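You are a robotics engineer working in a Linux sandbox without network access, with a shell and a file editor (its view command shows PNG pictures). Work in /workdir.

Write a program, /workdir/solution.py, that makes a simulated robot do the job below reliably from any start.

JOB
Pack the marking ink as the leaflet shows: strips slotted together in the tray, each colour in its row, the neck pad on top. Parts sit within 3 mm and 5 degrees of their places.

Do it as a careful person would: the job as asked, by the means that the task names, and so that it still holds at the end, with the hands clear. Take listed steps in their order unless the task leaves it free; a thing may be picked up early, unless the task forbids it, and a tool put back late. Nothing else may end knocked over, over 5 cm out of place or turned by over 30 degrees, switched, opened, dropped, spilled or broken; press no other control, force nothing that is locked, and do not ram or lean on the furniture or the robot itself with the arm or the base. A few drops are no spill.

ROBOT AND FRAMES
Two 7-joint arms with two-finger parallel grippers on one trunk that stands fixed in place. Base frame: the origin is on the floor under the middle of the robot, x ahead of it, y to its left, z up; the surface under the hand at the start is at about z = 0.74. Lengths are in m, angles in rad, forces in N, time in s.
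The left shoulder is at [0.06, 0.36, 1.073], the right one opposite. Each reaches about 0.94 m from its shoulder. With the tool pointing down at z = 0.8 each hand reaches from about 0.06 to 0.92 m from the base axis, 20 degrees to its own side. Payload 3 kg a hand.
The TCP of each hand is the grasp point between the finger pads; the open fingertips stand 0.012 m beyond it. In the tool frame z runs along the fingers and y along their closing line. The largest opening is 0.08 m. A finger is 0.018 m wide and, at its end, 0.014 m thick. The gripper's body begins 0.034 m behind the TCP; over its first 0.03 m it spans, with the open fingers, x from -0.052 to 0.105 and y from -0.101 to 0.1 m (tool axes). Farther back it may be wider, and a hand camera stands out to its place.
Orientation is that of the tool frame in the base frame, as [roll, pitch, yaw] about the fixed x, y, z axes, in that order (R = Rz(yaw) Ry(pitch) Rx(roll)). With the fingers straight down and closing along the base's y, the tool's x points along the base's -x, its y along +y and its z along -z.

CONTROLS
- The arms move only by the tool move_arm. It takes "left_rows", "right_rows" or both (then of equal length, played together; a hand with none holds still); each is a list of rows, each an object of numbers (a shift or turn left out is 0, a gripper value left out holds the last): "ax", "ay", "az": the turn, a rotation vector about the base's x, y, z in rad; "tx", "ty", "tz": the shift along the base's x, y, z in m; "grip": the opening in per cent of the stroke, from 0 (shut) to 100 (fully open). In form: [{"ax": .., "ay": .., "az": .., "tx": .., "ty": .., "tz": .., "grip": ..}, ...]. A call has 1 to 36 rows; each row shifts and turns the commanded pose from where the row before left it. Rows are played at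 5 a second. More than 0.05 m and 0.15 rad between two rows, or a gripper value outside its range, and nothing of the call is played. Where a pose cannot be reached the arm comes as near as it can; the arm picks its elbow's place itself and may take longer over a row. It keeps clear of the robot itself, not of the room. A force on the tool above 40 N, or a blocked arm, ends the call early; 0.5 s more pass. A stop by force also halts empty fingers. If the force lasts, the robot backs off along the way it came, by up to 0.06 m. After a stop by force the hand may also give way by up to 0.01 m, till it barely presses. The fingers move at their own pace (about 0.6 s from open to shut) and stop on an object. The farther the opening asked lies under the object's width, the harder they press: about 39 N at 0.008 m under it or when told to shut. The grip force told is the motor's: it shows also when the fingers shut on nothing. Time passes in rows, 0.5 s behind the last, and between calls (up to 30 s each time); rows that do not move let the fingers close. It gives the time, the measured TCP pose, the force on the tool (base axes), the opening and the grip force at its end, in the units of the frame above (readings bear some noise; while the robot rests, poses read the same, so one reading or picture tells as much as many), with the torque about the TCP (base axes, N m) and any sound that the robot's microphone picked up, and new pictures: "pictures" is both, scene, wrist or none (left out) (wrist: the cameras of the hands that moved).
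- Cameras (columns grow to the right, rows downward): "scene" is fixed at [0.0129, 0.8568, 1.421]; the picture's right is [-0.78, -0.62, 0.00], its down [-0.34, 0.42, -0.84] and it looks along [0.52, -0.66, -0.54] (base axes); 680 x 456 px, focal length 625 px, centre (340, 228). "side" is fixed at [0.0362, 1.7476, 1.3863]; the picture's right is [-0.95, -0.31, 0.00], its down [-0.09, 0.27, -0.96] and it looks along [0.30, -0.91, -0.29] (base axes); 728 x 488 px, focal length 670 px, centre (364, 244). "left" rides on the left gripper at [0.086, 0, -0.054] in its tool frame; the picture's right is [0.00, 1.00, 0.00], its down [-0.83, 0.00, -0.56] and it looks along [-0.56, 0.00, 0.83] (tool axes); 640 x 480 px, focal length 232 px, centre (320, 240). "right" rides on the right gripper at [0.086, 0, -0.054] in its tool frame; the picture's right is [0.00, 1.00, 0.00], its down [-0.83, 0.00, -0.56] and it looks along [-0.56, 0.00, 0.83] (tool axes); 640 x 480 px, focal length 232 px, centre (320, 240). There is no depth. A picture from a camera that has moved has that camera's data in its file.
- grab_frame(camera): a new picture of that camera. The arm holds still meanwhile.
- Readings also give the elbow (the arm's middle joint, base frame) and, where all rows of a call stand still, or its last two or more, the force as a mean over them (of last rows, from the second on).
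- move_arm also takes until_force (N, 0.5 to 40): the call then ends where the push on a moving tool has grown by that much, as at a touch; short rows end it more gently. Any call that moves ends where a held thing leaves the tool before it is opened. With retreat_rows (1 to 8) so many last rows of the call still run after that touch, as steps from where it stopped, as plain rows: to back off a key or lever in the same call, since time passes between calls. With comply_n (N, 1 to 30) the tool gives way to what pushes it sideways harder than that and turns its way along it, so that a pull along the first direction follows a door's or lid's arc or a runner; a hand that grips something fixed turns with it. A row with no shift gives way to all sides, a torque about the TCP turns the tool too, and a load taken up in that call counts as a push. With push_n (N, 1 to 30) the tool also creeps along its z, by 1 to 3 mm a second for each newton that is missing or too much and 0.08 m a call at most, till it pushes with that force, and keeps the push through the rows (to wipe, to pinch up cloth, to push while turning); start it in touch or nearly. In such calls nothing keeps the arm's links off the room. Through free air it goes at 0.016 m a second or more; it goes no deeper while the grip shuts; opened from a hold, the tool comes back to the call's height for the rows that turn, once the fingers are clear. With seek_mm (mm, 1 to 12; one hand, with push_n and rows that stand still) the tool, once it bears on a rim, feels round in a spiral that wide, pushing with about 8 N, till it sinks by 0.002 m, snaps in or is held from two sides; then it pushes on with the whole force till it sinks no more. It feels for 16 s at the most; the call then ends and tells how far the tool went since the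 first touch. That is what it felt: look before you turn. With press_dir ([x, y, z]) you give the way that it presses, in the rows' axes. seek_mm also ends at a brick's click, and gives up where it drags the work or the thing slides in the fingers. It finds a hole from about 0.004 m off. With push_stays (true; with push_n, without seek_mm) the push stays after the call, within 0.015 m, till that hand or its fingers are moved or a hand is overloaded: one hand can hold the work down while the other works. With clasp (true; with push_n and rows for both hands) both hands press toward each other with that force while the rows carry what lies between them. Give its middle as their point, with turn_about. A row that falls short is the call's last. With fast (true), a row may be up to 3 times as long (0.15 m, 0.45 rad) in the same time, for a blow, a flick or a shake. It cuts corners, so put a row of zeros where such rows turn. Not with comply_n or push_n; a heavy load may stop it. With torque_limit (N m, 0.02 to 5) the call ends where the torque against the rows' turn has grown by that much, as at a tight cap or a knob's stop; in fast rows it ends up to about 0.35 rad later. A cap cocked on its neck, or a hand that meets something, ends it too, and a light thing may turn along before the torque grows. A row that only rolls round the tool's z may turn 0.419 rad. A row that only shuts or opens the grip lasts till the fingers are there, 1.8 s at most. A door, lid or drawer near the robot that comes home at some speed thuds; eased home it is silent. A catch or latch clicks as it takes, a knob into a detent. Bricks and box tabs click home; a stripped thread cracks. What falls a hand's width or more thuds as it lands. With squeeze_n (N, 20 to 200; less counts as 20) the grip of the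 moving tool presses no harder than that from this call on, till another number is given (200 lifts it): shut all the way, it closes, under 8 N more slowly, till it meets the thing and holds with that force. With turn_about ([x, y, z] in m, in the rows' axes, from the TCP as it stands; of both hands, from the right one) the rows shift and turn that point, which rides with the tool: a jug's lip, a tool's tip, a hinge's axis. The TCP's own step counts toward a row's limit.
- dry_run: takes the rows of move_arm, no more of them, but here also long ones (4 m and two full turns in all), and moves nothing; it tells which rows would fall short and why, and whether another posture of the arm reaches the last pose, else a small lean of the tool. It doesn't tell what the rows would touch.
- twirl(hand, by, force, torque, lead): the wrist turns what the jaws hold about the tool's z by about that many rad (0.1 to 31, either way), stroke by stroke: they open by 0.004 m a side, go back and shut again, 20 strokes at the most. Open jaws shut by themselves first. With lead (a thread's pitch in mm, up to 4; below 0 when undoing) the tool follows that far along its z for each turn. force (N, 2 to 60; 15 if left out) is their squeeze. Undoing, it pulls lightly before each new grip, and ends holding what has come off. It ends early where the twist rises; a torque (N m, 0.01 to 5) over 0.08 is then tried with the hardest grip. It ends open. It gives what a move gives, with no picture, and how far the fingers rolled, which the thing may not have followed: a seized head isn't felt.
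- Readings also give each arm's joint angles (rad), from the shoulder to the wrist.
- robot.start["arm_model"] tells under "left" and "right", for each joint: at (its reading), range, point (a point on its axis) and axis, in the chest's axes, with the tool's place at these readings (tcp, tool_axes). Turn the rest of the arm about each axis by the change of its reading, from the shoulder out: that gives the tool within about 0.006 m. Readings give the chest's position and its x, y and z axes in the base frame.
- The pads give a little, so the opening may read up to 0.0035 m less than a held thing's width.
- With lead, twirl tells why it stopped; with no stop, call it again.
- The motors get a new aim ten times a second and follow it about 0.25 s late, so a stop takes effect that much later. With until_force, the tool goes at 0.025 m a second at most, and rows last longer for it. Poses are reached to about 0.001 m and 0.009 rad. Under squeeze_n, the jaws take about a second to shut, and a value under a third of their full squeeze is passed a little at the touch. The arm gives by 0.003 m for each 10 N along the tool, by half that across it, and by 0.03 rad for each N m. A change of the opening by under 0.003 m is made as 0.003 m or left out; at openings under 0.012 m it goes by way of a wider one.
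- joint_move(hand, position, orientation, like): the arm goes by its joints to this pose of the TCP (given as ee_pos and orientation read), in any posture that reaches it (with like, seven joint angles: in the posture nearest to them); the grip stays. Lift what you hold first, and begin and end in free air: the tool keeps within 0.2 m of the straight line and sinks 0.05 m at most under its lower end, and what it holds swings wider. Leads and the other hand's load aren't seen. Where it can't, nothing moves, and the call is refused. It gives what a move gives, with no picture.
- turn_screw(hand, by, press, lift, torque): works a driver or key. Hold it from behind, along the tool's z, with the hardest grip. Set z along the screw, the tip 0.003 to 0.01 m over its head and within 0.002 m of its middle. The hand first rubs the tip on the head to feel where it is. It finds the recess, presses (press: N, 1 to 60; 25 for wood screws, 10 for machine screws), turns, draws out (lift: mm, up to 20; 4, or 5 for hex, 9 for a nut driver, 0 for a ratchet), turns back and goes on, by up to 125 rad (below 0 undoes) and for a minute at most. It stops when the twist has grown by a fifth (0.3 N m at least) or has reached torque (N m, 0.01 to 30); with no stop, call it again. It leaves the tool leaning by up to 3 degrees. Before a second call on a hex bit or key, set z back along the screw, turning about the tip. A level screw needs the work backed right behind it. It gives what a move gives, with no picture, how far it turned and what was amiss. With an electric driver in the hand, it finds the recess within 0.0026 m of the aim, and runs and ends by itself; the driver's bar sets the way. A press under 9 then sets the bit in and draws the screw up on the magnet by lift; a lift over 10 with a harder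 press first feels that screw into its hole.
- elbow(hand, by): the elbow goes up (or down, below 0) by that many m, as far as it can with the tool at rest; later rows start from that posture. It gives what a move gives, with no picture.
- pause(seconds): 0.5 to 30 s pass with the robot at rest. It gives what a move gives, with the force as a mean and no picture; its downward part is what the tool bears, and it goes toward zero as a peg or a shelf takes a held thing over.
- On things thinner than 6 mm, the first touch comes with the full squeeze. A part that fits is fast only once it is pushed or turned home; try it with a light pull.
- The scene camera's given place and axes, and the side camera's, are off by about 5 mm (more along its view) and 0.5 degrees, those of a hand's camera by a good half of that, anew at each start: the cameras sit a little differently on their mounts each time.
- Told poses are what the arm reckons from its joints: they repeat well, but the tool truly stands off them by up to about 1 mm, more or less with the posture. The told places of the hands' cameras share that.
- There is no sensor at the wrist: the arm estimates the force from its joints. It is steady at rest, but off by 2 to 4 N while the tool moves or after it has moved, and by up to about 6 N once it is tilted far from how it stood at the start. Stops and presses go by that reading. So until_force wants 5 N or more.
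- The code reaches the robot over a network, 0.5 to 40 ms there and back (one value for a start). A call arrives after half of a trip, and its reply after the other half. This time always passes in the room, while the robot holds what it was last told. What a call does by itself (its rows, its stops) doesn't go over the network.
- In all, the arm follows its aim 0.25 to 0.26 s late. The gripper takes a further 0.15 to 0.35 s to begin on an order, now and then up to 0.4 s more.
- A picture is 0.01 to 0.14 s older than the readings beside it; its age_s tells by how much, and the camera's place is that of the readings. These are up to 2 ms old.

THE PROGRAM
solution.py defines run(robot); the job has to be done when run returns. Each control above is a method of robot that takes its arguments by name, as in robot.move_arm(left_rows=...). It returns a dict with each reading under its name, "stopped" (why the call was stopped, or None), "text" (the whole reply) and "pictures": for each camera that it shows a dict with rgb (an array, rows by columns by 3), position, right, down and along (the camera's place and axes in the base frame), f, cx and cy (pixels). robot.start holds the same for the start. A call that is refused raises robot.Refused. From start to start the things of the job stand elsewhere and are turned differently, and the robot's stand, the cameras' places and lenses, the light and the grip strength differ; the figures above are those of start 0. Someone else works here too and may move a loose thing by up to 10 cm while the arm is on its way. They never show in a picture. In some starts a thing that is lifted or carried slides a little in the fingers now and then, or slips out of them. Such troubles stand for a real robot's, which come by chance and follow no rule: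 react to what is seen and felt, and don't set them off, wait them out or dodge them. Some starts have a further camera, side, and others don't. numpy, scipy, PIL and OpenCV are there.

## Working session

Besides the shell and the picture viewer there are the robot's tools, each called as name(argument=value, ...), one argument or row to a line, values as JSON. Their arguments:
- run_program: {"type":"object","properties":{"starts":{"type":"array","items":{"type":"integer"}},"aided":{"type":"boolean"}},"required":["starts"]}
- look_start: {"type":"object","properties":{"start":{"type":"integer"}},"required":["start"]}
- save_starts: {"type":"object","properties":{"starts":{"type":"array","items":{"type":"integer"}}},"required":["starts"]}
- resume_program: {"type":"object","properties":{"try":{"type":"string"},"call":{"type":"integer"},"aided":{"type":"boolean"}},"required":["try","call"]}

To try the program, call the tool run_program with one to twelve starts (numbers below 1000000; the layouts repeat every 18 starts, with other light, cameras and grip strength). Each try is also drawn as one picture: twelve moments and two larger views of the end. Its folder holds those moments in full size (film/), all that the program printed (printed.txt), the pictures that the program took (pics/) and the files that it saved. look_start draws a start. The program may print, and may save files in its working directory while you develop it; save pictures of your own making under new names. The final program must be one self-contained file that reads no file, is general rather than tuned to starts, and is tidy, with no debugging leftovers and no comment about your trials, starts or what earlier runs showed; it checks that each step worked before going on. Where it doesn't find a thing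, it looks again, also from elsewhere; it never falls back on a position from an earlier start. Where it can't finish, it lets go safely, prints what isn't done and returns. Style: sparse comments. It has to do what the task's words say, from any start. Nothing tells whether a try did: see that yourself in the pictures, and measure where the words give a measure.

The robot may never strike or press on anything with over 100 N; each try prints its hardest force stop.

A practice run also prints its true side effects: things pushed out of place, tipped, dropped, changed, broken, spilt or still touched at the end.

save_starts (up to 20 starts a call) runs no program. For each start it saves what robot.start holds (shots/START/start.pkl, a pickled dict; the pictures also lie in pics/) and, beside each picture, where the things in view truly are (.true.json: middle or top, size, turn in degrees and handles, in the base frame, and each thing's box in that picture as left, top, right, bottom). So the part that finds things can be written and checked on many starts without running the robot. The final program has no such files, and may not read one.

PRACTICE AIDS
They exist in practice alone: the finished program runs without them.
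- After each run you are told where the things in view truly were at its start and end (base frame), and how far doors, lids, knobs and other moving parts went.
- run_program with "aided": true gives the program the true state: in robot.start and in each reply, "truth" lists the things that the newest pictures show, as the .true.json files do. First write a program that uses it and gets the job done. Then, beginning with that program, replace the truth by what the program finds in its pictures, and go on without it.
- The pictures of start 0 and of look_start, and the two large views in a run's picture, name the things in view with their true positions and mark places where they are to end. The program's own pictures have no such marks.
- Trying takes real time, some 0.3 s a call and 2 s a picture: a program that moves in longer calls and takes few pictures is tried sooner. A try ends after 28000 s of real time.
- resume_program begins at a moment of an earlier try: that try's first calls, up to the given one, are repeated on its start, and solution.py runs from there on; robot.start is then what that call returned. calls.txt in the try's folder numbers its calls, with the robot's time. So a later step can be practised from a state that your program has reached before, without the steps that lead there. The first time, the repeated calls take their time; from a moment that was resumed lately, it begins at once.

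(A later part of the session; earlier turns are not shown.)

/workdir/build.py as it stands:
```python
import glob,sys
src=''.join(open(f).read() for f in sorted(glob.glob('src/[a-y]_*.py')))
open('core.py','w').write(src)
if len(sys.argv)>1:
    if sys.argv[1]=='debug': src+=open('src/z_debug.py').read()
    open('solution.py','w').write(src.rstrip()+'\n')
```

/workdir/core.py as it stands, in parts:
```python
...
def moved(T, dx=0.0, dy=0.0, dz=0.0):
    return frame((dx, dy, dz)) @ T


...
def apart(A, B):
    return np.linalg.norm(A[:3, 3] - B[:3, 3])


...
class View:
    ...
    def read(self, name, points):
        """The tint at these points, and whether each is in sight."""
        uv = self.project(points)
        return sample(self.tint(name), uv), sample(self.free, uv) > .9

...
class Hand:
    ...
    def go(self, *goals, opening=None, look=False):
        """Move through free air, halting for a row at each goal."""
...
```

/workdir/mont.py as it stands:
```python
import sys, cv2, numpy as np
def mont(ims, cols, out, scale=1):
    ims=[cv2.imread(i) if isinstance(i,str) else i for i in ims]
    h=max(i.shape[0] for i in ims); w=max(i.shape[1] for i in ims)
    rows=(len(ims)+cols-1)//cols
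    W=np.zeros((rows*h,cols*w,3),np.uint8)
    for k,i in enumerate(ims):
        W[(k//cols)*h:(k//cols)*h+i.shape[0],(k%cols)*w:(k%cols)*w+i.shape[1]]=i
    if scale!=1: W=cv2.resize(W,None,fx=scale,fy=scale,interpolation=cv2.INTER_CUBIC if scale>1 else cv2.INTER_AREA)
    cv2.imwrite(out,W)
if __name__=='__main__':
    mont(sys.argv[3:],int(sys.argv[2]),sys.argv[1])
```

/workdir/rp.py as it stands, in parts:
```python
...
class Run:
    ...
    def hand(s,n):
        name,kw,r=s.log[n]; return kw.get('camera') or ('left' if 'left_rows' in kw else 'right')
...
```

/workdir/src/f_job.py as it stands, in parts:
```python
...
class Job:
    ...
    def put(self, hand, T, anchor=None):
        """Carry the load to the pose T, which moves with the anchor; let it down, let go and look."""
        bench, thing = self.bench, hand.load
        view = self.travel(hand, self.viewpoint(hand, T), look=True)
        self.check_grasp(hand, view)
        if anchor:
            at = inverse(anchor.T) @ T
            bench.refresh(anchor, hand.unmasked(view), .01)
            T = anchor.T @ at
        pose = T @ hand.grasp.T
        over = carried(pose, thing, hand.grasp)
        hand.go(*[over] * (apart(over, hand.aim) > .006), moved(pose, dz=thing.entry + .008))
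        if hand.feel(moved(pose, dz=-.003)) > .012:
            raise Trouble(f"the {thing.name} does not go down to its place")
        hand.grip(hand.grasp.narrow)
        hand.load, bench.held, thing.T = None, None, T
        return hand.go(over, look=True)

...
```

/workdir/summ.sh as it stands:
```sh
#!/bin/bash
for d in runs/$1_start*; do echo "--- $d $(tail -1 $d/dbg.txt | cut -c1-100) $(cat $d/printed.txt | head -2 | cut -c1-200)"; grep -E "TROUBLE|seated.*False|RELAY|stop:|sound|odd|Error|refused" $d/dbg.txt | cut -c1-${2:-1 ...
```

```bash
cd /workdir && python - <<'E'
p='src/f_job.py'; s=open(p).read()
s=s.replace('''        hand.go(*[over] * (apart(over, hand.aim) > .006), moved(pose, dz=thing.entry + .008))
''','''        via = [over] if apart(over, hand.aim) > .006 else []
        hand.go(*via, moved(pose, dz=thing.entry + .008))
''')
open(p,'w').write(s)
E
python build.py debug; cat runs/010_start14/dbg.txt | head -22 | cut -c1-200
```

```text
11 27s calibrate right [1.5 -2.2 -1.8 1.9 -1.0 -1.0] -0.28
17 44s calibrate left [1.1 -2.8 3.5 1.5 1.1 5.0] -0.57
17 44s locate tray (0.6476,0.0951,0.7400,82.6) s0.90 c0.01 h3086
17 44s locate leaflet (0.7986,0.1410,0.7400,-0.9) s0.76 c0.06 h812
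17 44s locate strip rack (0.6230,0.3649,0.7400,-86.5) s0.62 c0.09 h1782
17 44s locate neck pad (0.4071,0.1361,0.7400,88.8) s0.76 c0.02 h3129
17 44s take_stock True bla0.779,-0.260 bla0.555,-0.177 bla0.450,-0.230 blu0.644,-0.171 blu0.459,-0.148 blu0.349,-0.176 red0.794,-0.064 red0.520,-0.313 red0.688,-0.260 gre0.534,-0.084 gre0.633,-0.050 g
17 44s read_leaflet ['black', 'blue', 'red', 'green']
18 44s choose == left long strip grasp 0.00 lean -0.00/-0.00 roll 0.00 pick 0.518 put 0.538
19 54s refresh strip rack (0.6228,0.3648,0.7400,-86.6) s0.80 c0.02 h485 d0.2
21 57s feel 0.0 F[0.6, 1.5, -1.2]
21 57s refresh strip rack (0.6230,0.3656,0.7400,-86.4) s0.63 c0.04 h370 d0.8
24 62s check_grasp long strip s0.97 c0.02 h64 [0.8 -0.5 0.0 0.0 0.0 6.6] w2.9 true [-1.7 -0.7 -0.1] tilt 0
24 62s refresh tray (0.6472,0.0953,0.7400,-97.3) s1.00 c0.00 h233 d0.5
Traceback (most recent call last):
  File "solution.py", line 1330, in run
    _run(_R[0])
    ~~~~^^^^^^^
  File "solution.py", line 1244, in run
    job.work()
    ~~~~~~~~^^
  File "solution.py", line 1215, in work
```

run_program(
  starts=[14],
  aided=true,
)

```text
start 14: the program ran to its end; ended at 456 s after 237 calls; force stops 0; side effects: none; picture: runs/011_start14/film.png
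truly, at the start (base frame, m): bottle tray middle [0.647, 0.095, 0.775], turned 83.0 degrees; long strip middle [0.663, 0.366, 0.785], turned -87.0 degrees; long strip middle [0.703, 0.369, 0.785], turned -87.0 degrees; short strip middle [0.543, 0.359, 0.785], turned -87.0 degrees; short strip middle [0.583, 0.362, 0.785], turned -87.0 degrees; short strip middle [0.623, 0.364, 0.785], turned -87.0 degrees; black marking ink bottle middle [0.555, -0.176, 0.788], turned -156.0 degrees; black marking ink bottle middle [0.45, -0.229, 0.788], turned -115.0 degrees; black marking ink bottle middle [0.778, -0.259, 0.788], turned 143.0 degrees; blue marking ink bottle middle [0.643, -0.171, 0.788], turned 143.0 degrees; blue marking ink bottle middle [0.349, -0.174, 0.788], turned 137.0 degrees; blue marking ink bottle middle [0.459, -0.148, 0.788], turned -112.0 degrees; red marking ink bottle middle [0.688, -0.259, 0.788], turned 69.0 degrees; red marking ink bottle middle [0.793, -0.064, 0.788], turned 26.0 degrees; red marking ink bottle middle [0.519, -0.313, 0.788], turned 58.0 degrees; green marking ink bottle middle [0.633, -0.05, 0.788], turned -169.0 degrees
truly, at the end (base frame, m): bottle tray middle [0.649, 0.093, 0.775], turned 83.0 degrees; long strip middle [0.625, 0.096, 0.777], turned -97.0 degrees; long strip middle [0.672, 0.09, 0.777], turned -97.0 degrees; short strip middle [0.655, 0.14, 0.777], turned -7.0 degrees; short strip middle [0.649, 0.093, 0.777], turned -7.0 degrees; short strip middle [0.643, 0.046, 0.777], turned 172.0 degrees; black marking ink bottle middle [0.705, 0.157, 0.792], turned -125.0 degrees; black marking ink bottle middle [0.658, 0.163, 0.792], turned -61.0 degrees; black marking ink bottle middle [0.612, 0.169,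 0.792], turned 173.0 degrees; blue marking ink bottle middle [0.652, 0.116, 0.792], turned 166.0 degrees; blue marking ink bottle middle [0.7, 0.111, 0.792], turned 144.0 degrees; blue marking ink bottle middle [0.605, 0.122, 0.792], turned -97.0 degrees; red marking ink bottle middle [0.646, 0.07, 0.792], turned 99.0 degrees; red marking ink bottle middle [0.692, 0.064, 0.792], turned 41.0 degrees; red marking ink bottle middle [0.599, 0.076, 0.792], turned 88.0 degrees; green marking ink bottle middle [0.639, 0.023, 0.792], turned -160.0 degrees
```

```bash
cd /workdir && ./summ.sh 011 && tail -32 runs/011_start14/dbg.txt | cut -c1-170 && python t22.py '011'
```

```text
--- runs/011_start14 END 237 455.9 
   stop: 89 178.0 stopped in row 4 (left hand): the held thing left the tool; the commanded pose is now the measured o
!! TROUBLE 89 178.0 step stopped in row 4 (left hand): the held thing left the tool; the commanded pose is now the measured one
95 196s survey odd: [] seen 
194 379s check_grasp green bottle s0.79 c0.04 h53 [1.0 -0.1 -1.6 1.9 9.9 0.0] w23.5
194 379s refresh tray (0.6501,0.0929,0.7400,-97.5) s0.94 c0.00 h165 d1.3
196 384s feel 0.0 F[-0.8, -1.3, 3.4]
198 387s refresh tray (0.6500,0.0931,0.7400,-97.5) s0.84 c0.00 h169 d0.2
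198 387s seated green bottle True
199 387s choose == right green bottle grasp 0.00 lean -0.00/-0.00 roll 0.00 pick 0.567 put 0.609
200 389s refresh green bottle (0.6337,-0.0495,0.7400,0.0) s0.95 c0.00 h42 d1.5
202 392s feel 0.0 F[0.2, 1.1, -1.1]
202 392s refresh green bottle (0.6333,-0.0500,0.7400,0.0) s0.61 c0.00 h77 d0.7
205 396s check_grasp green bottle s0.88 c0.02 h59 [1.3 -0.2 -1.1 2.6 6.3 0.0] w22.9 true [1.1 0.2 0.5] tilt 0
205 396s refresh tray (0.6493,0.0931,0.7400,-97.5) s0.88 c0.00 h178 d0.7
207 401s feel 2.8 F[-1.8, 0.6, -0.4]
209 404s refresh tray (0.6496,0.0932,0.7400,-97.5) s0.82 c0.01 h187 d0.3
209 404s seated green bottle True
210 404s choose == right green bottle grasp 0.00 lean -0.00/-0.00 roll 0.00 pick 0.234 put 0.645
211 407s refresh green bottle (0.3789,-0.3378,0.7400,0.0) s1.00 c0.00 h41 d1.3
213 411s feel 0.0 F[0.8, 0.9, -0.4]
213 411s refresh green bottle (0.3785,-0.3379,0.7400,0.0) s0.69 c0.01 h93 d0.4
216 416s check_grasp green bottle s0.91 c0.05 h60 [1.2 -0.0 -1.7 0.0 8.5 -0.0] w23.2
216 416s refresh tray (0.6491,0.0931,0.7400,-97.5) s0.82 c0.00 h210 d0.5
218 421s feel 0.0 F[-1.3, 1.1, 1.3]
220 424s refresh tray (0.6492,0.0931,0.7400,-97.4) s0.80 c0.00 h223 d0.1
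220 424s seated green bottle True
221 424s choose == right neck pad grasp 0.00 lean -0.00/-0.00 roll 0.00 pick 0.469 put 0.611
222 427s refresh neck pad (0.4073,0.1355,0.7400,88.7) s0.77 c0.01 h504 d1.7
224 430s feel 0.0 F[0.6, -0.3, 0.0]
224 430s refresh neck pad (0.4069,0.1354,0.7400,88.6) s0.70 c0.10 h310 d0.4
227 434s check_grasp neck pad s0.65 c0.04 h229 [0.1 0.1 -1.0 -2.6 4.2 1.2] w2.6
227 434s refresh tray (0.6492,0.0925,0.7400,-97.5) s0.72 c0.01 h116 d0.6
229 438s feel 3.8 F[0.6, 0.1, -0.1]
236 451s seated neck pad True [-0.4 1.1 70.0 0.0 0.0 -2.8] s0.51 c0.00 h212
END 237 455.9
011_start14 l26[-0.8 -0.4] l37[-1.2  0.2] s48[-0.2  0.4] s59[0.1 1. ] s70[1.3 0.5] 
long 2 rms [1.  0.3] max [1.2 0.4]
short 3 rms [0.8 0.7] max [1.3 1. ]
bottle 10 rms [0.8 0.9] max [1.7 2.4]
```

View /workdir/runs/011_start14/film.png

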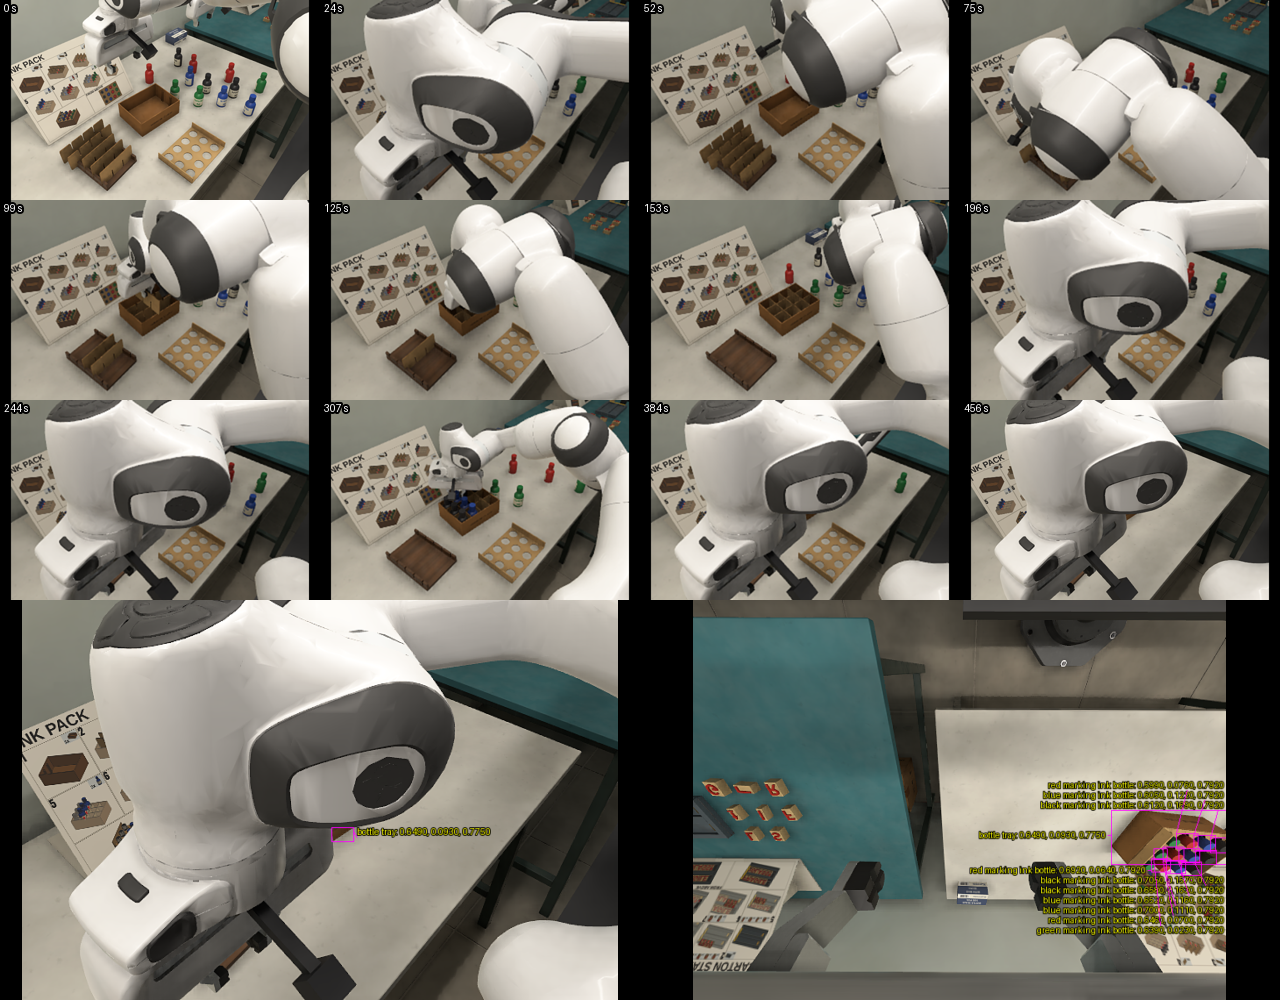

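run_program(
  starts=[15,16,17,2,6,7,10,12],
  aided=true,
)

```text
start 15: the program ran to its end; ended at 915 s after 294 calls; force stops 0; side effects: none; picture: runs/012_start15/film.png
truly, at the start (base frame, m): bottle tray middle [0.677, 0.136, 0.775], turned -178.0 degrees; long strip middle [0.656, 0.351, 0.785], turned -90.0 degrees; long strip middle [0.696, 0.351, 0.785], turned -90.0 degrees; short strip middle [0.536, 0.352, 0.785], turned -90.0 degrees; short strip middle [0.576, 0.351, 0.785], turned -90.0 degrees; short strip middle [0.616, 0.351, 0.785], turned -90.0 degrees; black marking ink bottle middle [0.824, -0.131, 0.788], turned 9.0 degrees; black marking ink bottle middle [0.66, -0.163, 0.788], turned -24.0 degrees; black marking ink bottle middle [0.719, -0.235, 0.788], turned -169.0 degrees; blue marking ink bottle middle [0.636, -0.071, 0.788], turned 86.0 degrees; blue marking ink bottle middle [0.821, -0.207, 0.788], turned -5.0 degrees; blue marking ink bottle middle [0.597, -0.382, 0.788], turned -20.0 degrees; red marking ink bottle middle [0.685, -0.36, 0.788], turned -62.0 degrees; red marking ink bottle middle [0.622, 0.0, 0.788], turned -103.0 degrees; red marking ink bottle middle [0.531, -0.247, 0.788], turned -144.0 degrees; green marking ink bottle middle [0.446, -0.107, 0.788], turned -14.0 degrees
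truly, at the end (base frame, m): bottle tray middle [0.66, 0.141, 0.775], turned 174.0 degrees; long strip middle [0.663, 0.164, 0.777], turned -6.0 degrees; long strip middle [0.657, 0.117, 0.777], turned -6.0 degrees; short strip middle [0.613, 0.146, 0.777], turned -96.0 degrees; short strip middle [0.707, 0.136, 0.777], turned -96.0 degrees; short strip middle [0.66, 0.141, 0.777], turned -96.0 degrees; black marking ink bottle middle [0.727, 0.086, 0.792], turned -163.0 degrees; black marking ink bottle middle [0.735, 0.18, 0.792], turned -8.0 degrees; black marking ink bottle middle [0.628, -0.169, 0.76], turned -91.0 degrees; blue marking ink bottle middle [0.636, -0.071, 0.788], turned 86.0 degrees; blue marking ink bottle middle [0.821, -0.207, 0.788], turned -5.0 degrees; blue marking ink bottle middle [0.597, -0.382, 0.788], turned -20.0 degrees; red marking ink bottle middle [0.685, -0.36, 0.788], turned -62.0 degrees; red marking ink bottle middle [0.622, 0.0, 0.788], turned -103.0 degrees; red marking ink bottle middle [0.531, -0.247, 0.788], turned -144.0 degrees; green marking ink bottle middle [0.446, -0.107, 0.788], turned -14.0 degrees
Stopped, since not all parts can be found. Not packed: 1 x black bottle, 3 x blue bottle, 3 x red bottle, 3 x green bottle, 1 x neck pad

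start 16: the program ran to its end; ended at 437 s after 235 calls; force stops 0; side effects: none; picture: runs/012_start16/film.png
truly, at the start (base frame, m): bottle tray middle [0.648, -0.021, 0.775], turned -91.0 degrees; long strip middle [0.711, 0.324, 0.785], turned -69.0 degrees; long strip middle [0.749, 0.338, 0.785], turned -69.0 degrees; short strip middle [0.6, 0.28, 0.785], turned -69.0 degrees; short strip middle [0.637, 0.295, 0.785], turned -69.0 degrees; short strip middle [0.674, 0.309, 0.785], turned -69.0 degrees; black marking ink bottle middle [0.873, -0.2, 0.788], turned 76.0 degrees; black marking ink bottle middle [0.554, -0.271, 0.788], turned 98.0 degrees; black marking ink bottle middle [0.756, -0.419, 0.788], turned 171.0 degrees; blue marking ink bottle middle [0.643, -0.345, 0.788], turned -60.0 degrees; blue marking ink bottle middle [0.568, -0.338, 0.788], turned 49.0 degrees; blue marking ink bottle middle [0.505, -0.177, 0.788], turned -135.0 degrees; red marking ink bottle middle [0.801, -0.215, 0.788], turned 172.0 degrees; red marking ink bottle middle [0.733, -0.225, 0.788], turned -145.0 degrees; red marking ink bottle middle [0.465, -0.379, 0.788], turned 38.0 degrees; green marking ink bottle middle [0.438, -0.313, 0.788], turned 89.0 degrees
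truly, at the end (base frame, m): bottle tray middle [0.651, -0.022, 0.775], turned -91.0 degrees; long strip middle [0.628, -0.021, 0.777], turned -90.0 degrees; long strip middle [0.675, -0.021, 0.777], turned -90.0 degrees; short strip middle [0.651, 0.026, 0.777], turned -1.0 degrees; short strip middle [0.652, -0.022, 0.777], turned 0.0 degrees; short strip middle [0.651, -0.068, 0.777], turned 0.0 degrees; black marking ink bottle middle [0.699, 0.049, 0.792], turned 45.0 degrees; black marking ink bottle middle [0.652, 0.048, 0.792], turned 128.0 degrees; black marking ink bottle middle [0.606, 0.048, 0.792], turned -144.0 degrees; blue marking ink bottle middle [0.651, 0.002, 0.792], turned -16.0 degrees; blue marking ink bottle middle [0.698, 0.001, 0.792], turned 93.0 degrees; blue marking ink bottle middle [0.606, 0.002, 0.792], turned -113.0 degrees; red marking ink bottle middle [0.697, -0.046, 0.792], turned -151.0 degrees; red marking ink bottle middle [0.652, -0.046, 0.792], turned -115.0 degrees; red marking ink bottle middle [0.605, -0.046, 0.792], turned 83.0 degrees; green marking ink bottle middle [0.604, -0.091, 0.792], turned 126.0 degrees

start 17: the program ran to its end; ended at 518 s after 250 calls; force stops 0; side effects: none; picture: runs/012_start17/film.png
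truly, at the start (base frame, m): bottle tray middle [0.66, 0.214, 0.775], turned -91.0 degrees; long strip middle [0.601, 0.436, 0.785], turned -100.0 degrees; long strip middle [0.641, 0.429, 0.785], turned -100.0 degrees; short strip middle [0.483, 0.456, 0.785], turned -100.0 degrees; short strip middle [0.522, 0.45, 0.785], turned -100.0 degrees; short strip middle [0.562, 0.443, 0.785], turned -100.0 degrees; black marking ink bottle middle [0.705, -0.111, 0.788], turned 89.0 degrees; black marking ink bottle middle [0.404, -0.297, 0.788], turned 150.0 degrees; black marking ink bottle middle [0.791, -0.009, 0.788], turned 154.0 degrees; blue marking ink bottle middle [0.634, -0.189, 0.788], turned -92.0 degrees; blue marking ink bottle middle [0.75, 0.061, 0.788], turned -58.0 degrees; blue marking ink bottle middle [0.372, -0.044, 0.788], turned 69.0 degrees; red marking ink bottle middle [0.768, -0.154, 0.788], turned -76.0 degrees; red marking ink bottle middle [0.671, 0.021, 0.788], turned -108.0 degrees; red marking ink bottle middle [0.465, -0.185, 0.788], turned -64.0 degrees; green marking ink bottle middle [0.383, -0.21, 0.788], turned 67.0 degrees
truly, at the end (base frame, m): bottle tray middle [0.662, 0.213, 0.775], turned -91.0 degrees; long strip middle [0.639, 0.213, 0.777], turned 89.0 degrees; long strip middle [0.686, 0.212, 0.777], turned 89.0 degrees; short strip middle [0.663, 0.259, 0.777], turned 179.0 degrees; short strip middle [0.663, 0.213, 0.777], turned 178.0 degrees; short strip middle [0.662, 0.165, 0.777], turned 178.0 degrees; black marking ink bottle middle [0.664, 0.283, 0.792], turned 125.0 degrees; black marking ink bottle middle [0.618, 0.284, 0.792], turned -158.0 degrees; black marking ink bottle middle [0.711, 0.282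, 0.792], turned -35.0 degrees; blue marking ink bottle middle [0.709, 0.235, 0.792], turned -93.0 degrees; blue marking ink bottle middle [0.664, 0.235, 0.792], turned -82.0 degrees; blue marking ink bottle middle [0.617, 0.236, 0.792], turned 75.0 degrees; red marking ink bottle middle [0.709, 0.189, 0.792], turned 43.0 degrees; red marking ink bottle middle [0.615, 0.19, 0.792], turned -125.0 degrees; red marking ink bottle middle [0.662, 0.188, 0.792], turned -58.0 degrees; green marking ink bottle middle [0.614, 0.143, 0.792], turned 81.0 degrees

start 2: the program ran to its end; ended at 519 s after 256 calls; force stops 0; side effects: none; picture: runs/012_start2/film.png
truly, at the start (base frame, m): bottle tray middle [0.733, 0.082, 0.775], turned -87.0 degrees; long strip middle [0.775, 0.384, 0.785], turned -85.0 degrees; long strip middle [0.815, 0.387, 0.785], turned -85.0 degrees; short strip middle [0.656, 0.373, 0.785], turned -85.0 degrees; short strip middle [0.696, 0.377, 0.785], turned -85.0 degrees; short strip middle [0.736, 0.38, 0.785], turned -85.0 degrees; black marking ink bottle middle [0.466, -0.072, 0.788], turned -43.0 degrees; black marking ink bottle middle [0.763, -0.214, 0.788], turned -179.0 degrees; black marking ink bottle middle [0.476, -0.171, 0.788], turned 8.0 degrees; blue marking ink bottle middle [0.853, 0.051, 0.788], turned 23.0 degrees; blue marking ink bottle middle [0.531, 0.012, 0.788], turned -134.0 degrees; blue marking ink bottle middle [0.567, -0.246, 0.788], turned -170.0 degrees; red marking ink bottle middle [0.668, -0.092, 0.788], turned 23.0 degrees; red marking ink bottle middle [0.593, -0.121, 0.788], turned 21.0 degrees; red marking ink bottle middle [0.918, -0.154, 0.788], turned 88.0 degrees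; green marking ink bottle middle [0.665, -0.171, 0.788], turned -39.0 degrees
truly, at the end (base frame, m): bottle tray middle [0.736, 0.081, 0.775], turned -87.0 degrees; long strip middle [0.713, 0.08, 0.777], turned -87.0 degrees; long strip middle [0.76, 0.082, 0.777], turned -87.0 degrees; short strip middle [0.734, 0.127, 0.777], turned 3.0 degrees; short strip middle [0.736, 0.081, 0.777], turned 3.0 degrees; short strip middle [0.738, 0.034, 0.777], turned 2.0 degrees; black marking ink bottle middle [0.734, 0.151, 0.792], turned -17.0 degrees; black marking ink bottle middle [0.781, 0.153, 0.792], turned -131.0 degrees; black marking ink bottle middle [0.687, 0.148, 0.792], turned 40.0 degrees; blue marking ink bottle middle [0.735, 0.104, 0.792], turned 93.0 degrees; blue marking ink bottle middle [0.689, 0.101, 0.792], turned -139.0 degrees; blue marking ink bottle middle [0.782, 0.106, 0.792], turned -172.0 degrees; red marking ink bottle middle [0.738, 0.057, 0.792], turned 17.0 degrees; red marking ink bottle middle [0.691, 0.055, 0.792], turned 24.0 degrees; red marking ink bottle middle [0.785, 0.059, 0.792], turned -53.0 degrees; green marking ink bottle middle [0.74, 0.01, 0.792], turned -6.0 degrees

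start 6: the program ran to its end; ended at 414 s after 223 calls; force stops 0; side effects: none; picture: runs/012_start6/film.png
truly, at the start (base frame, m): bottle tray middle [0.582, 0.04, 0.775], turned -91.0 degrees; long strip middle [0.504, 0.272, 0.785], turned -89.0 degrees; long strip middle [0.544, 0.273, 0.785], turned -89.0 degrees; short strip middle [0.384, 0.269, 0.785], turned -89.0 degrees; short strip middle [0.424, 0.27, 0.785], turned -89.0 degrees; short strip middle [0.464, 0.271, 0.785], turned -89.0 degrees; black marking ink bottle middle [0.64, -0.181, 0.788], turned 89.0 degrees; black marking ink bottle middle [0.483, -0.38, 0.788], turned -173.0 degrees; black marking ink bottle middle [0.389, -0.125, 0.788], turned 103.0 degrees; blue marking ink bottle middle [0.499, -0.153, 0.788], turned -124.0 degrees; blue marking ink bottle middle [0.7, -0.249, 0.788], turned 74.0 degrees; blue marking ink bottle middle [0.435, -0.304, 0.788], turned -86.0 degrees; red marking ink bottle middle [0.573, -0.241, 0.788], turned -36.0 degrees; red marking ink bottle middle [0.737, 0.084, 0.788], turned 30.0 degrees; red marking ink bottle middle [0.687, -0.443, 0.788], turned -172.0 degrees; green marking ink bottle middle [0.37, -0.269, 0.788], turned 157.0 degrees
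truly, at the end (base frame, m): bottle tray middle [0.586, 0.039, 0.775], turned -92.0 degrees; long strip middle [0.563, 0.04, 0.777], turned -92.0 degrees; long strip middle [0.61, 0.038, 0.777], turned -92.0 degrees; short strip middle [0.584, -0.008, 0.777], turned 178.0 degrees; short strip middle [0.588, 0.087, 0.777], turned -2.0 degrees; short strip middle [0.586, 0.039, 0.777], turned -2.0 degrees; black marking ink bottle middle [0.588, 0.11, 0.792], turned 118.0 degrees; black marking ink bottle middle [0.636, 0.107, 0.792], turned -137.0 degrees; black marking ink bottle middle [0.542, 0.112, 0.792], turned 109.0 degrees; blue marking ink bottle middle [0.634, 0.06, 0.792], turned -103.0 degrees; blue marking ink bottle middle [0.588, 0.062, 0.792], turned 110.0 degrees; blue marking ink bottle middle [0.54, 0.064, 0.792], turned -50.0 degrees; red marking ink bottle middle [0.586, 0.015, 0.792], turned -7.0 degrees; red marking ink bottle middle [0.633, 0.014, 0.792], turned 5.0 degrees; red marking ink bottle middle [0.538, 0.017, 0.792], turned -122.0 degrees; green marking ink bottle middle [0.584, -0.032, 0.792], turned 177.0 degrees

start 7: the program ran to its end; ended at 746 s after 351 calls; force stops 0; side effects: none; picture: runs/012_start7/film.png
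truly, at the start (base frame, m): bottle tray middle [0.586, 0.184, 0.775], turned 43.0 degrees; long strip middle [0.563, 0.423, 0.785], turned -83.0 degrees; long strip middle [0.603, 0.428, 0.785], turned -83.0 degrees; short strip middle [0.444, 0.409, 0.785], turned -83.0 degrees; short strip middle [0.483, 0.413, 0.785], turned -83.0 degrees; short strip middle [0.523, 0.418, 0.785], turned -83.0 degrees; black marking ink bottle middle [0.752, -0.054, 0.788], turned -125.0 degrees; black marking ink bottle middle [0.806, -0.169, 0.788], turned 95.0 degrees; black marking ink bottle middle [0.719, -0.148, 0.788], turned -157.0 degrees; blue marking ink bottle middle [0.641, 0.011, 0.788], turned 89.0 degrees; blue marking ink bottle middle [0.459, -0.027, 0.788], turned 109.0 degrees; blue marking ink bottle middle [0.337, -0.133, 0.788], turned -144.0 degrees; red marking ink bottle middle [0.626, -0.289, 0.788], turned -174.0 degrees; red marking ink bottle middle [0.56, -0.101, 0.788], turned -87.0 degrees; red marking ink bottle middle [0.46, -0.141, 0.788], turned 165.0 degrees; green marking ink bottle middle [0.581, 0.001, 0.788], turned 94.0 degrees
truly, at the end (base frame, m): bottle tray middle [0.588, 0.183, 0.775], turned 42.0 degrees; long strip middle [0.604, 0.166, 0.777], turned -138.0 degrees; long strip middle [0.572, 0.201, 0.777], turned 42.0 degrees; short strip middle [0.623, 0.215, 0.777], turned -47.0 degrees; short strip middle [0.588, 0.184, 0.777], turned -47.0 degrees; short strip middle [0.553, 0.152, 0.777], turned -48.0 degrees; black marking ink bottle middle [0.608, 0.265, 0.792], turned -135.0 degrees; black marking ink bottle middle [0.64, 0.231, 0.792], turned 138.0 degrees; black marking ink bottle middle [0.673, 0.196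, 0.792], turned 42.0 degrees; blue marking ink bottle middle [0.606, 0.198, 0.792], turned 116.0 degrees; blue marking ink bottle middle [0.637, 0.163, 0.792], turned 50.0 degrees; blue marking ink bottle middle [0.575, 0.233, 0.792], turned -87.0 degrees; red marking ink bottle middle [0.602, 0.133, 0.792], turned -94.0 degrees; red marking ink bottle middle [0.571, 0.167, 0.792], turned -45.0 degrees; red marking ink bottle middle [0.539, 0.201, 0.792], turned -145.0 degrees; green marking ink bottle middle [0.506, 0.17, 0.792], turned 106.0 degrees

start 10: the program ran to its end; ended at 835 s after 364 calls; force stops 0; side effects: none; picture: runs/012_start10/film.png
truly, at the start (base frame, m): bottle tray middle [0.78, 0.053, 0.775], turned 118.0 degrees; long strip middle [0.713, 0.327, 0.785], turned -116.0 degrees; long strip middle [0.749, 0.31, 0.785], turned -116.0 degrees; short strip middle [0.605, 0.379, 0.785], turned -116.0 degrees; short strip middle [0.641, 0.362, 0.785], turned -116.0 degrees; short strip middle [0.677, 0.344, 0.785], turned -116.0 degrees; black marking ink bottle middle [0.873, -0.283, 0.788], turned 135.0 degrees; black marking ink bottle middle [0.823, -0.414, 0.788], turned -171.0 degrees; black marking ink bottle middle [0.756, -0.144, 0.788], turned -7.0 degrees; blue marking ink bottle middle [0.803, -0.341, 0.788], turned -81.0 degrees; blue marking ink bottle middle [0.52, -0.194, 0.788], turned 118.0 degrees; blue marking ink bottle middle [0.504, -0.286, 0.788], turned 87.0 degrees; red marking ink bottle middle [0.689, -0.415, 0.788], turned -11.0 degrees; red marking ink bottle middle [0.485, -0.054, 0.788], turned 134.0 degrees; red marking ink bottle middle [0.739, -0.248, 0.788], turned 148.0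 degrees; green marking ink bottle middle [0.845, -0.12, 0.788], turned 151.0 degrees
truly, at the end (base frame, m): bottle tray middle [0.782, 0.052, 0.775], turned 117.0 degrees; long strip middle [0.761, 0.041, 0.777], turned 117.0 degrees; long strip middle [0.803, 0.062, 0.777], turned 117.0 degrees; short strip middle [0.761, 0.094, 0.777], turned -153.0 degrees; short strip middle [0.782, 0.051, 0.777], turned -153.0 degrees; short strip middle [0.804, 0.01, 0.777], turned 27.0 degrees; black marking ink bottle middle [0.791, 0.136, 0.792], turned 27.0 degrees; black marking ink bottle middle [0.75, 0.116, 0.792], turned -137.0 degrees; black marking ink bottle middle [0.709, 0.095, 0.792], turned 21.0 degrees; blue marking ink bottle middle [0.773, 0.075, 0.792], turned -9.0 degrees; blue marking ink bottle middle [0.73, 0.05, 0.792], turned 146.0 degrees; blue marking ink bottle middle [0.814, 0.095, 0.792], turned 85.0 degrees; red marking ink bottle middle [0.792, 0.032, 0.792], turned 158.0 degrees; red marking ink bottle middle [0.751, 0.008, 0.792], turned 146.0 degrees; red marking ink bottle middle [0.834, 0.052, 0.792], turned 17.0 degrees; green marking ink bottle middle [0.855, 0.011, 0.792], turned -9.0 degrees

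start 12: the program ran to its end; ended at 641 s after 225 calls; force stops 0; side effects: none; picture: runs/012_start12/film.png
truly, at the start (base frame, m): bottle tray middle [0.645, 0.154, 0.775], turned -124.0 degrees; long strip middle [0.629, 0.393, 0.785], turned -125.0 degrees; long strip middle [0.662, 0.37, 0.785], turned -125.0 degrees; short strip middle [0.531, 0.462, 0.785], turned -125.0 degrees; short strip middle [0.564, 0.439, 0.785], turned -125.0 degrees; short strip middle [0.597, 0.416, 0.785], turned -125.0 degrees; black marking ink bottle middle [0.807, 0.001, 0.788], turned 62.0 degrees; black marking ink bottle middle [0.592, -0.185, 0.788], turned -71.0 degrees; black marking ink bottle middle [0.52, -0.29, 0.788], turned 57.0 degrees; blue marking ink bottle middle [0.765, -0.122, 0.788], turned -18.0 degrees; blue marking ink bottle middle [0.516, -0.074, 0.788], turned -124.0 degrees; blue marking ink bottle middle [0.41, -0.254, 0.788], turned -44.0 degrees; red marking ink bottle middle [0.686, -0.016, 0.788], turned -130.0 degrees; red marking ink bottle middle [0.433, -0.092, 0.788], turned -170.0 degrees; red marking ink bottle middle [0.36, -0.092, 0.788], turned -154.0 degrees; green marking ink bottle middle [0.366, 0.004, 0.788], turned 132.0 degrees
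truly, at the end (base frame, m): bottle tray middle [0.645, 0.153, 0.775], turned -124.0 degrees; long strip middle [0.626, 0.166, 0.777], turned -124.0 degrees; long strip middle [0.665, 0.14, 0.777], turned 56.0 degrees; short strip middle [0.619, 0.114, 0.777], turned 146.0 degrees; short strip middle [0.646, 0.153, 0.777], turned 146.0 degrees; short strip middle [0.582, 0.292, 0.778], turned -175.0 degrees; black marking ink bottle middle [0.807, 0.001, 0.788], turned 62.0 degrees; black marking ink bottle middle [0.592, -0.185, 0.788], turned -71.0 degrees; black marking ink bottle middle [0.52, -0.29, 0.788], turned 57.0 degrees; blue marking ink bottle middle [0.765, -0.122, 0.788], turned -18.0 degrees; blue marking ink bottle middle [0.516, -0.074, 0.788], turned -124.0 degrees; blue marking ink bottle middle [0.41, -0.254, 0.788], turned -44.0 degrees; red marking ink bottle middle [0.686, -0.016, 0.788], turned -130.0 degrees; red marking ink bottle middle [0.433, -0.092, 0.788], turned -170.0 degrees; red marking ink bottle middle [0.36, -0.092, 0.788], turned -154.0 degrees; green marking ink bottle middle [0.366, 0.004, 0.788], turned 132.0 degrees
Stopped, since not all parts can be found. Not packed: 1 x short strip, 3 x black bottle, 3 x blue bottle, 3 x red bottle, 3 x green bottle, 1 x neck pad
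```

```bash
cd /workdir && ./summ.sh 012 200 14; grep -h "seated neck" runs/012_*/dbg.txt | cut -c1-120
```

```text
--- runs/012_start10 END 364 834.7 
106 229s shift RELAY True bla0.665,-0.085
!! TROUBLE 109 237.8 step the black bottle is not where it was
114 254s survey odd: [] seen 
   stop: 144 311.8 stopped in row 6 (left hand): the held thing left the tool; the commanded pose is now the measured o
   sound 144 thud
!! TROUBLE 144 311.8 step stopped in row 6 (left hand): the held thing left the tool; the commanded pose is now the measured one
155 340s survey odd: [('blue ', [0.622, -0.116, 0.76], 148.0, 90)] seen blu0.621,-0.115!z0.761,t90,h58
   stop: 161 354.9 stopped in row 4 (right hand): the held thing left the tool; the commanded pose is now the measured 
!! TROUBLE 161 354.9 step stopped in row 4 (right hand): the held thing left the tool; the commanded pose is now the measured one
173 389s survey odd: [('blue ', [0.622, -0.116, 0.76], 148.0, 90)] seen blu0.621,-0.115!z0.761,t90,h58
!! TROUBLE 181 409.1 step the arm fell short
192 443s survey odd: [('blue ', [0.598, -0.114, 1.002], -48.0, 17), ('blue ', [0.622, -0.116, 0.76], 148.0, 90)] seen blu0.621,-0.115!z0.762,t90,h58
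220 505s shift RELAY True gre0.560,0.260
220 505s shift RELAY False blu0.621,-0.115!z0.762,t90,h58
--- runs/012_start12 END 225 640.5 Stopped, since not all parts can be found. Not packed: 1 x short strip, 3 x black bottle, 3 x blue bottle, 3 x red bottle, 3 x green bottle, 1 x neck pad
   stop: 68 150.1 stopped in row 9 (left hand): the held thing left the tool; the commanded pose is now the measured o
!! TROUBLE 68 150.1 step stopped in row 9 (left hand): the held thing left the tool; the commanded pose is now the measured one
!! TROUBLE 92 216.9 survey not all parts can be found
!! TROUBLE 114 286.1 survey not all parts can be found
!! TROUBLE 136 357.0 survey not all parts can be found
!! TROUBLE 158 424.0 survey not all parts can be found
!! TROUBLE 180 492.9 survey not all parts can be found
!! TROUBLE 202 563.1 survey not all parts can be found
!! TROUBLE 224 632.7 survey not all parts can be found
--- runs/012_start15 END 294 914.9 Stopped, since not all parts can be found. Not packed: 1 x black bottle, 3 x blue bottle, 3 x red bottle, 3 x green bottle, 1 x neck pad
!! TROUBLE 92 187.9 step the arm fell short
97 206s survey odd: [('black', [0.342, -0.499, 1.083], -177.0, 17)] seen 
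!! TROUBLE 105 223.1 step the black bottle is not where it was
116 255s survey odd: [('black', [0.698, -0.234, 0.76], -86.0, 90)] seen bla0.698,-0.235!z0.759,t88,h-176
!! TROUBLE 127 281.1 seated the tray is not where it was
144 337s survey odd: [('black', [0.773, 0.089, 0.79], 27.0, 29), ('black', [0.698, -0.234, 0.76], -86.0, 90)] seen bla0.698,-0.235!z0.760,t88,h-175 bla0.774,0.088!z0.791,t29,h-170
155 369s shift RELAY False bla0.698,-0.235!z0.760,t88,h-175
!! TROUBLE 160 394.3 shift the black bottle is not where it was
172 431s survey odd: [('black', [0.698, -0.234, 0.76], -86.0, 90)] seen bla0.698,-0.235!z0.759,t88,h-176
172 431s shift RELAY False bla0.698,-0.235!z0.759,t88,h-176
183 472s shift RELAY True bla0.628,-0.190!z0.760,t90,h-0
!! TROUBLE 185 479.3 shift the black bottle is not where it was
!! TROUBLE 207 556.3 survey not all parts can be found
227 637s survey odd: [('black', [0.628, -0.169, 0.76], -91.0, 90)] seen bla0.769,0.666!z0.860,t48,h-139
--- runs/012_start16 END 235 437.2 
   stop: 200 367.4 stopped in row 4 (right hand): the held thing left the tool; the commanded pose is now the measured 
!! TROUBLE 200 367.4 step stopped in row 4 (right hand): the held thing left the tool; the commanded pose is now the measured one
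206 384s survey odd: [] seen 
--- runs/012_start17 END 250 518.3 
!! TROUBLE 170 353.6 step the red bottle does not go down to its place
176 372s survey odd: [('red m', [0.345, -0.499, 1.083], 179.0, 25)] seen 
!! TROUBLE 184 387.9 step the red bottle is not where it was
189 402s survey odd: [] seen 
--- runs/012_start2 END 256 519.3 
106 219s shift RELAY True bla0.470,-0.100
185 372s shift RELAY True red0.500,0.005
!! TROUBLE 188 379.3 step the red bottle is not where it was
193 395s survey odd: [] seen 
--- runs/012_start6 END 223 414.4 
--- runs/012_start7 END 351 745.6 
!! TROUBLE 104 214.3 step the black bottle does not go down to its place
110 232s survey odd: [('black', [0.346, -0.5, 1.083], -36.0, 24)] seen 
!! TROUBLE 118 249.7 step the black bottle is not where it was
123 264s survey odd: [] seen 
   stop: 153 327.5 stopped in row 4 (left hand): the held thing left the tool; the commanded pose is now the measured o
!! TROUBLE 153 327.5 step stopped in row 4 (left hand): the held thing left the tool; the commanded pose is now the measured one
170 377s survey odd: [('blue ', [0.401, 0.004, 0.76], 63.0, 90)] seen blu0.401,0.003!z0.760,t90,h153
193 428s shift RELAY True gre0.680,-0.085
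205 456s shift RELAY True blu0.455,0.005
!! TROUBLE 207 461.0 step the blue bottle is not where it was
212 474s survey odd: [] seen 
308 651s seated neck pad False [-2.3 -0.7 70.0 0.0 0.0 6.5] s0.78 c0.00 h327
!! TROUBLE 308 650.6 step the neck pad does not sit right
313 666s survey odd: [] seen 
363 830s seated neck pad True [0.5 1.1 70.0 0.0 0.0 1.9] s0.70 c0.00 h293
234 432s seated neck pad True [-1.3 1.2 70.0 0.0 0.0 -5.4] s0.55 c0.00 h238
249 514s seated neck pad True [1.5 0.9 70.0 0.0 0.0 -1.8] s0.72 c0.00 h297
255 514s seated neck pad True [-0.3 0.6 70.0 0.0 0.0 1.0] s0.80 c0.00 h350
222 410s seated neck pad True [1.1 1.2 70.0 0.0 0.0 1.8] s0.77 c0.00 h330
308 651s seated neck pad False [-2.3 -0.7 70.0 0.0 0.0 6.5] s0.78 c0.00 h327
350 741s seated neck pad True [-1.0 -1.4 70.0 0.0 0.0 5.6] s0.80 c0.00 h334
```

```bash
cd /workdir && cat rp.py && awk '$1>=84 && $1<=130 || /TROUBLE|dry/' runs/012_start15/dbg.txt | grep -v locate | cut -c1-190 | head -50
```

```text
import pickle,cv2,numpy as np,re
from core import *
from mont import mont
from t10 import draw
def read(d):
    out=[]
    with open(f'runs/{d}/log.pkl','rb') as f:
        while True:
            try: out.append(pickle.load(f))
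            except EOFError: break
    return out
def decode(r):
    if isinstance(r,dict) and r.get('pictures'):
        r=dict(r); r['pictures']={k:{**p,'rgb':cv2.imdecode(p['rgb'],1)} for k,p in r['pictures'].items()}
    return r
class Run:
    def __init__(s,d):
        s.d=d; s.log=read(d); s.txt=open(f'runs/{d}/dbg.txt').read(); s.M={'left':Mount(),'right':Mount()}
        for h,v,sw in re.findall(r'calibrate (\w+) \[(.*)\] (\S+)',s.txt):
            x=np.array(list(map(float,v.split())))/1000; s.M[h].T=frame(x[:3],x[3:]); s.M[h].swell=float(sw)
    def hand(s,n):
        name,kw,r=s.log[n]; return kw.get('camera') or ('left' if 'left_rows' in kw else 'right')
    def view(s,n,h=None):
        h=h or s.hand(n); pic=decode(s.log[n][2])['pictures'][h]
        while not isinstance(s.log[n][2],dict) or h+'_ee_pos' not in s.log[n][2]: n-=1
        r=s.log[n][2]; T=frame(r[h+'_ee_pos']); T[:3,:3]=Rotation.from_euler('xyz',r[h+'_orientation']).as_matrix()
        return View(pic,s.M[h],T,r[h+'_grip_width'])
    def pics(s,a,b): return [n for n in range(a,min(b,len(s.log))) if isinstance(s.log[n][2],dict) and s.log[n][2].get('pictures')]
    def truth(s,n,name=''):
        while not (isinstance(s.log[n][2],dict) and s.log[n][2].get('truth')): n-=1
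        return [t for t in s.log[n][2]['truth'] if name in t['name']]
def img(v,t=''):
    im=np.clip(np.maximum(v.rgb[...,::-1],0)**.8*210,0,255).astype(np.uint8).copy(); cv2.putText(im,str(t),(5,470),0,.7,(0,255,255),2); return im
if __name__=='__main__':
    import sys
    R=Run(sys.argv[1]); ns=R.pics(int(sys.argv[2]),int(sys.argv[3])+1)
    mont([img(R.view(n),n) for n in ns],min(3,len(ns)),'v/a.png')
85 171s choose == right black bottle grasp 0.30 lean -0.30/-0.30 roll 0.00 pick 0.647 put 0.684
86 174s refresh black bottle (0.7195,-0.2358,0.7400,0.0) s1.00 c0.00 h34 d2.2
88 178s feel 0.0 F[1.1, -0.1, 0.3]
88 178s refresh black bottle (0.7192,-0.2358,0.7400,0.0) s0.87 c0.00 h62 d0.3
91 187s check_grasp black bottle s0.39 c0.18 h27 [-1.8 -0.0 -1.4 0.1 -27.1 -0.0] w23.7 true [-16.8 -0.1 0.1] tilt 0
91 187s refresh tray (0.6808,0.1306,0.7400,-178.8) s0.91 c0.00 h103 d1.5
!! TROUBLE 92 187.9 step the arm fell short
97 206s take_stock True bla0.824,-0.132 blu0.598,-0.383 blu0.636,-0.073 blu0.821,-0.208 red0.685,-0.361 red0.531,-0.248 red0.622,-0.001 gre0.518,-0.137 gre0.445,-0.108 gre0.436,-0.294
97 206s survey odd: [('black', [0.342, -0.499, 1.083], -177.0, 17)] seen 
99 213s check_grasp black bottle s1.00 c0.00 h19 [0.7 -0.2 2.5 0.4 -0.5 0.2] w23.7 true [-16.8 0.7 0.3] tilt 27
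101 218s feel 3.5 F[0.3, -0.4, 1.3]
104 221s choose == right black bottle grasp 0.30 lean -0.30/-0.30 roll 0.00 pick 0.648 put 0.683
105 223s refresh black bottle (0.7125,-0.2326,0.7400,7.5) s0.42 c0.44 h15 d7.7
!! TROUBLE 105 223.1 step the black bottle is not where it was
110 236s take_stock True bla0.824,-0.134 blu0.598,-0.383 blu0.636,-0.073 blu0.820,-0.210 red0.622,-0.001 red0.532,-0.248 red0.685,-0.360 gre0.517,-0.137 gre0.445,-0.107 gre0.436,-0.294 bla0.
116 255s take_stock True bla0.825,-0.132 blu0.598,-0.383 blu0.637,-0.072 blu0.821,-0.208 red0.532,-0.248 red0.685,-0.360 red0.623,-0.001 gre0.519,-0.137 gre0.436,-0.294 gre0.445,-0.107 bla0.
116 255s survey odd: [('black', [0.698, -0.234, 0.76], -86.0, 90)] seen bla0.698,-0.235!z0.759,t88,h-176
117 255s choose == right black bottle grasp 0.42 lean -0.42/-0.42 roll 0.00 pick 0.646 put 0.670
118 265s refresh black bottle (0.8250,-0.1321,0.7400,0.0) s1.00 c0.00 h37 d0.5
120 268s feel 0.0 F[0.5, -1.2, 3.6]
120 268s refresh black bottle (0.8254,-0.1320,0.7400,0.0) s1.00 c0.00 h61 d0.4
123 273s check_grasp black bottle s0.70 c0.00 h31 [-0.7 0.1 -1.5 -0.4 -30.0 -0.4] w23.0 true [15.4 0.2 13.7] tilt 0
123 273s refresh tray (0.6807,0.1308,0.7400,-178.8) s0.84 c0.02 h120 d0.5
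125 279s feel 0.0 F[1.3, 0.4, 1.0]
127 281s refresh tray (0.6805,0.1373,0.7400,173.8) s0.45 c0.36 h43 d6.6
!! TROUBLE 127 281.1 seated the tray is not where it was
!! TROUBLE 160 394.3 shift the black bottle is not where it was
!! TROUBLE 185 479.3 shift the black bottle is not where it was
!! TROUBLE 207 556.3 survey not all parts can be found
!! TROUBLE 229 654.2 step the black bottle is not where it was
!! TROUBLE 251 745.8 step the black bottle is not where it was
!! TROUBLE 271 820.0 survey not all parts can be found
!! TROUBLE 293 900.9 survey not all parts can be found
```

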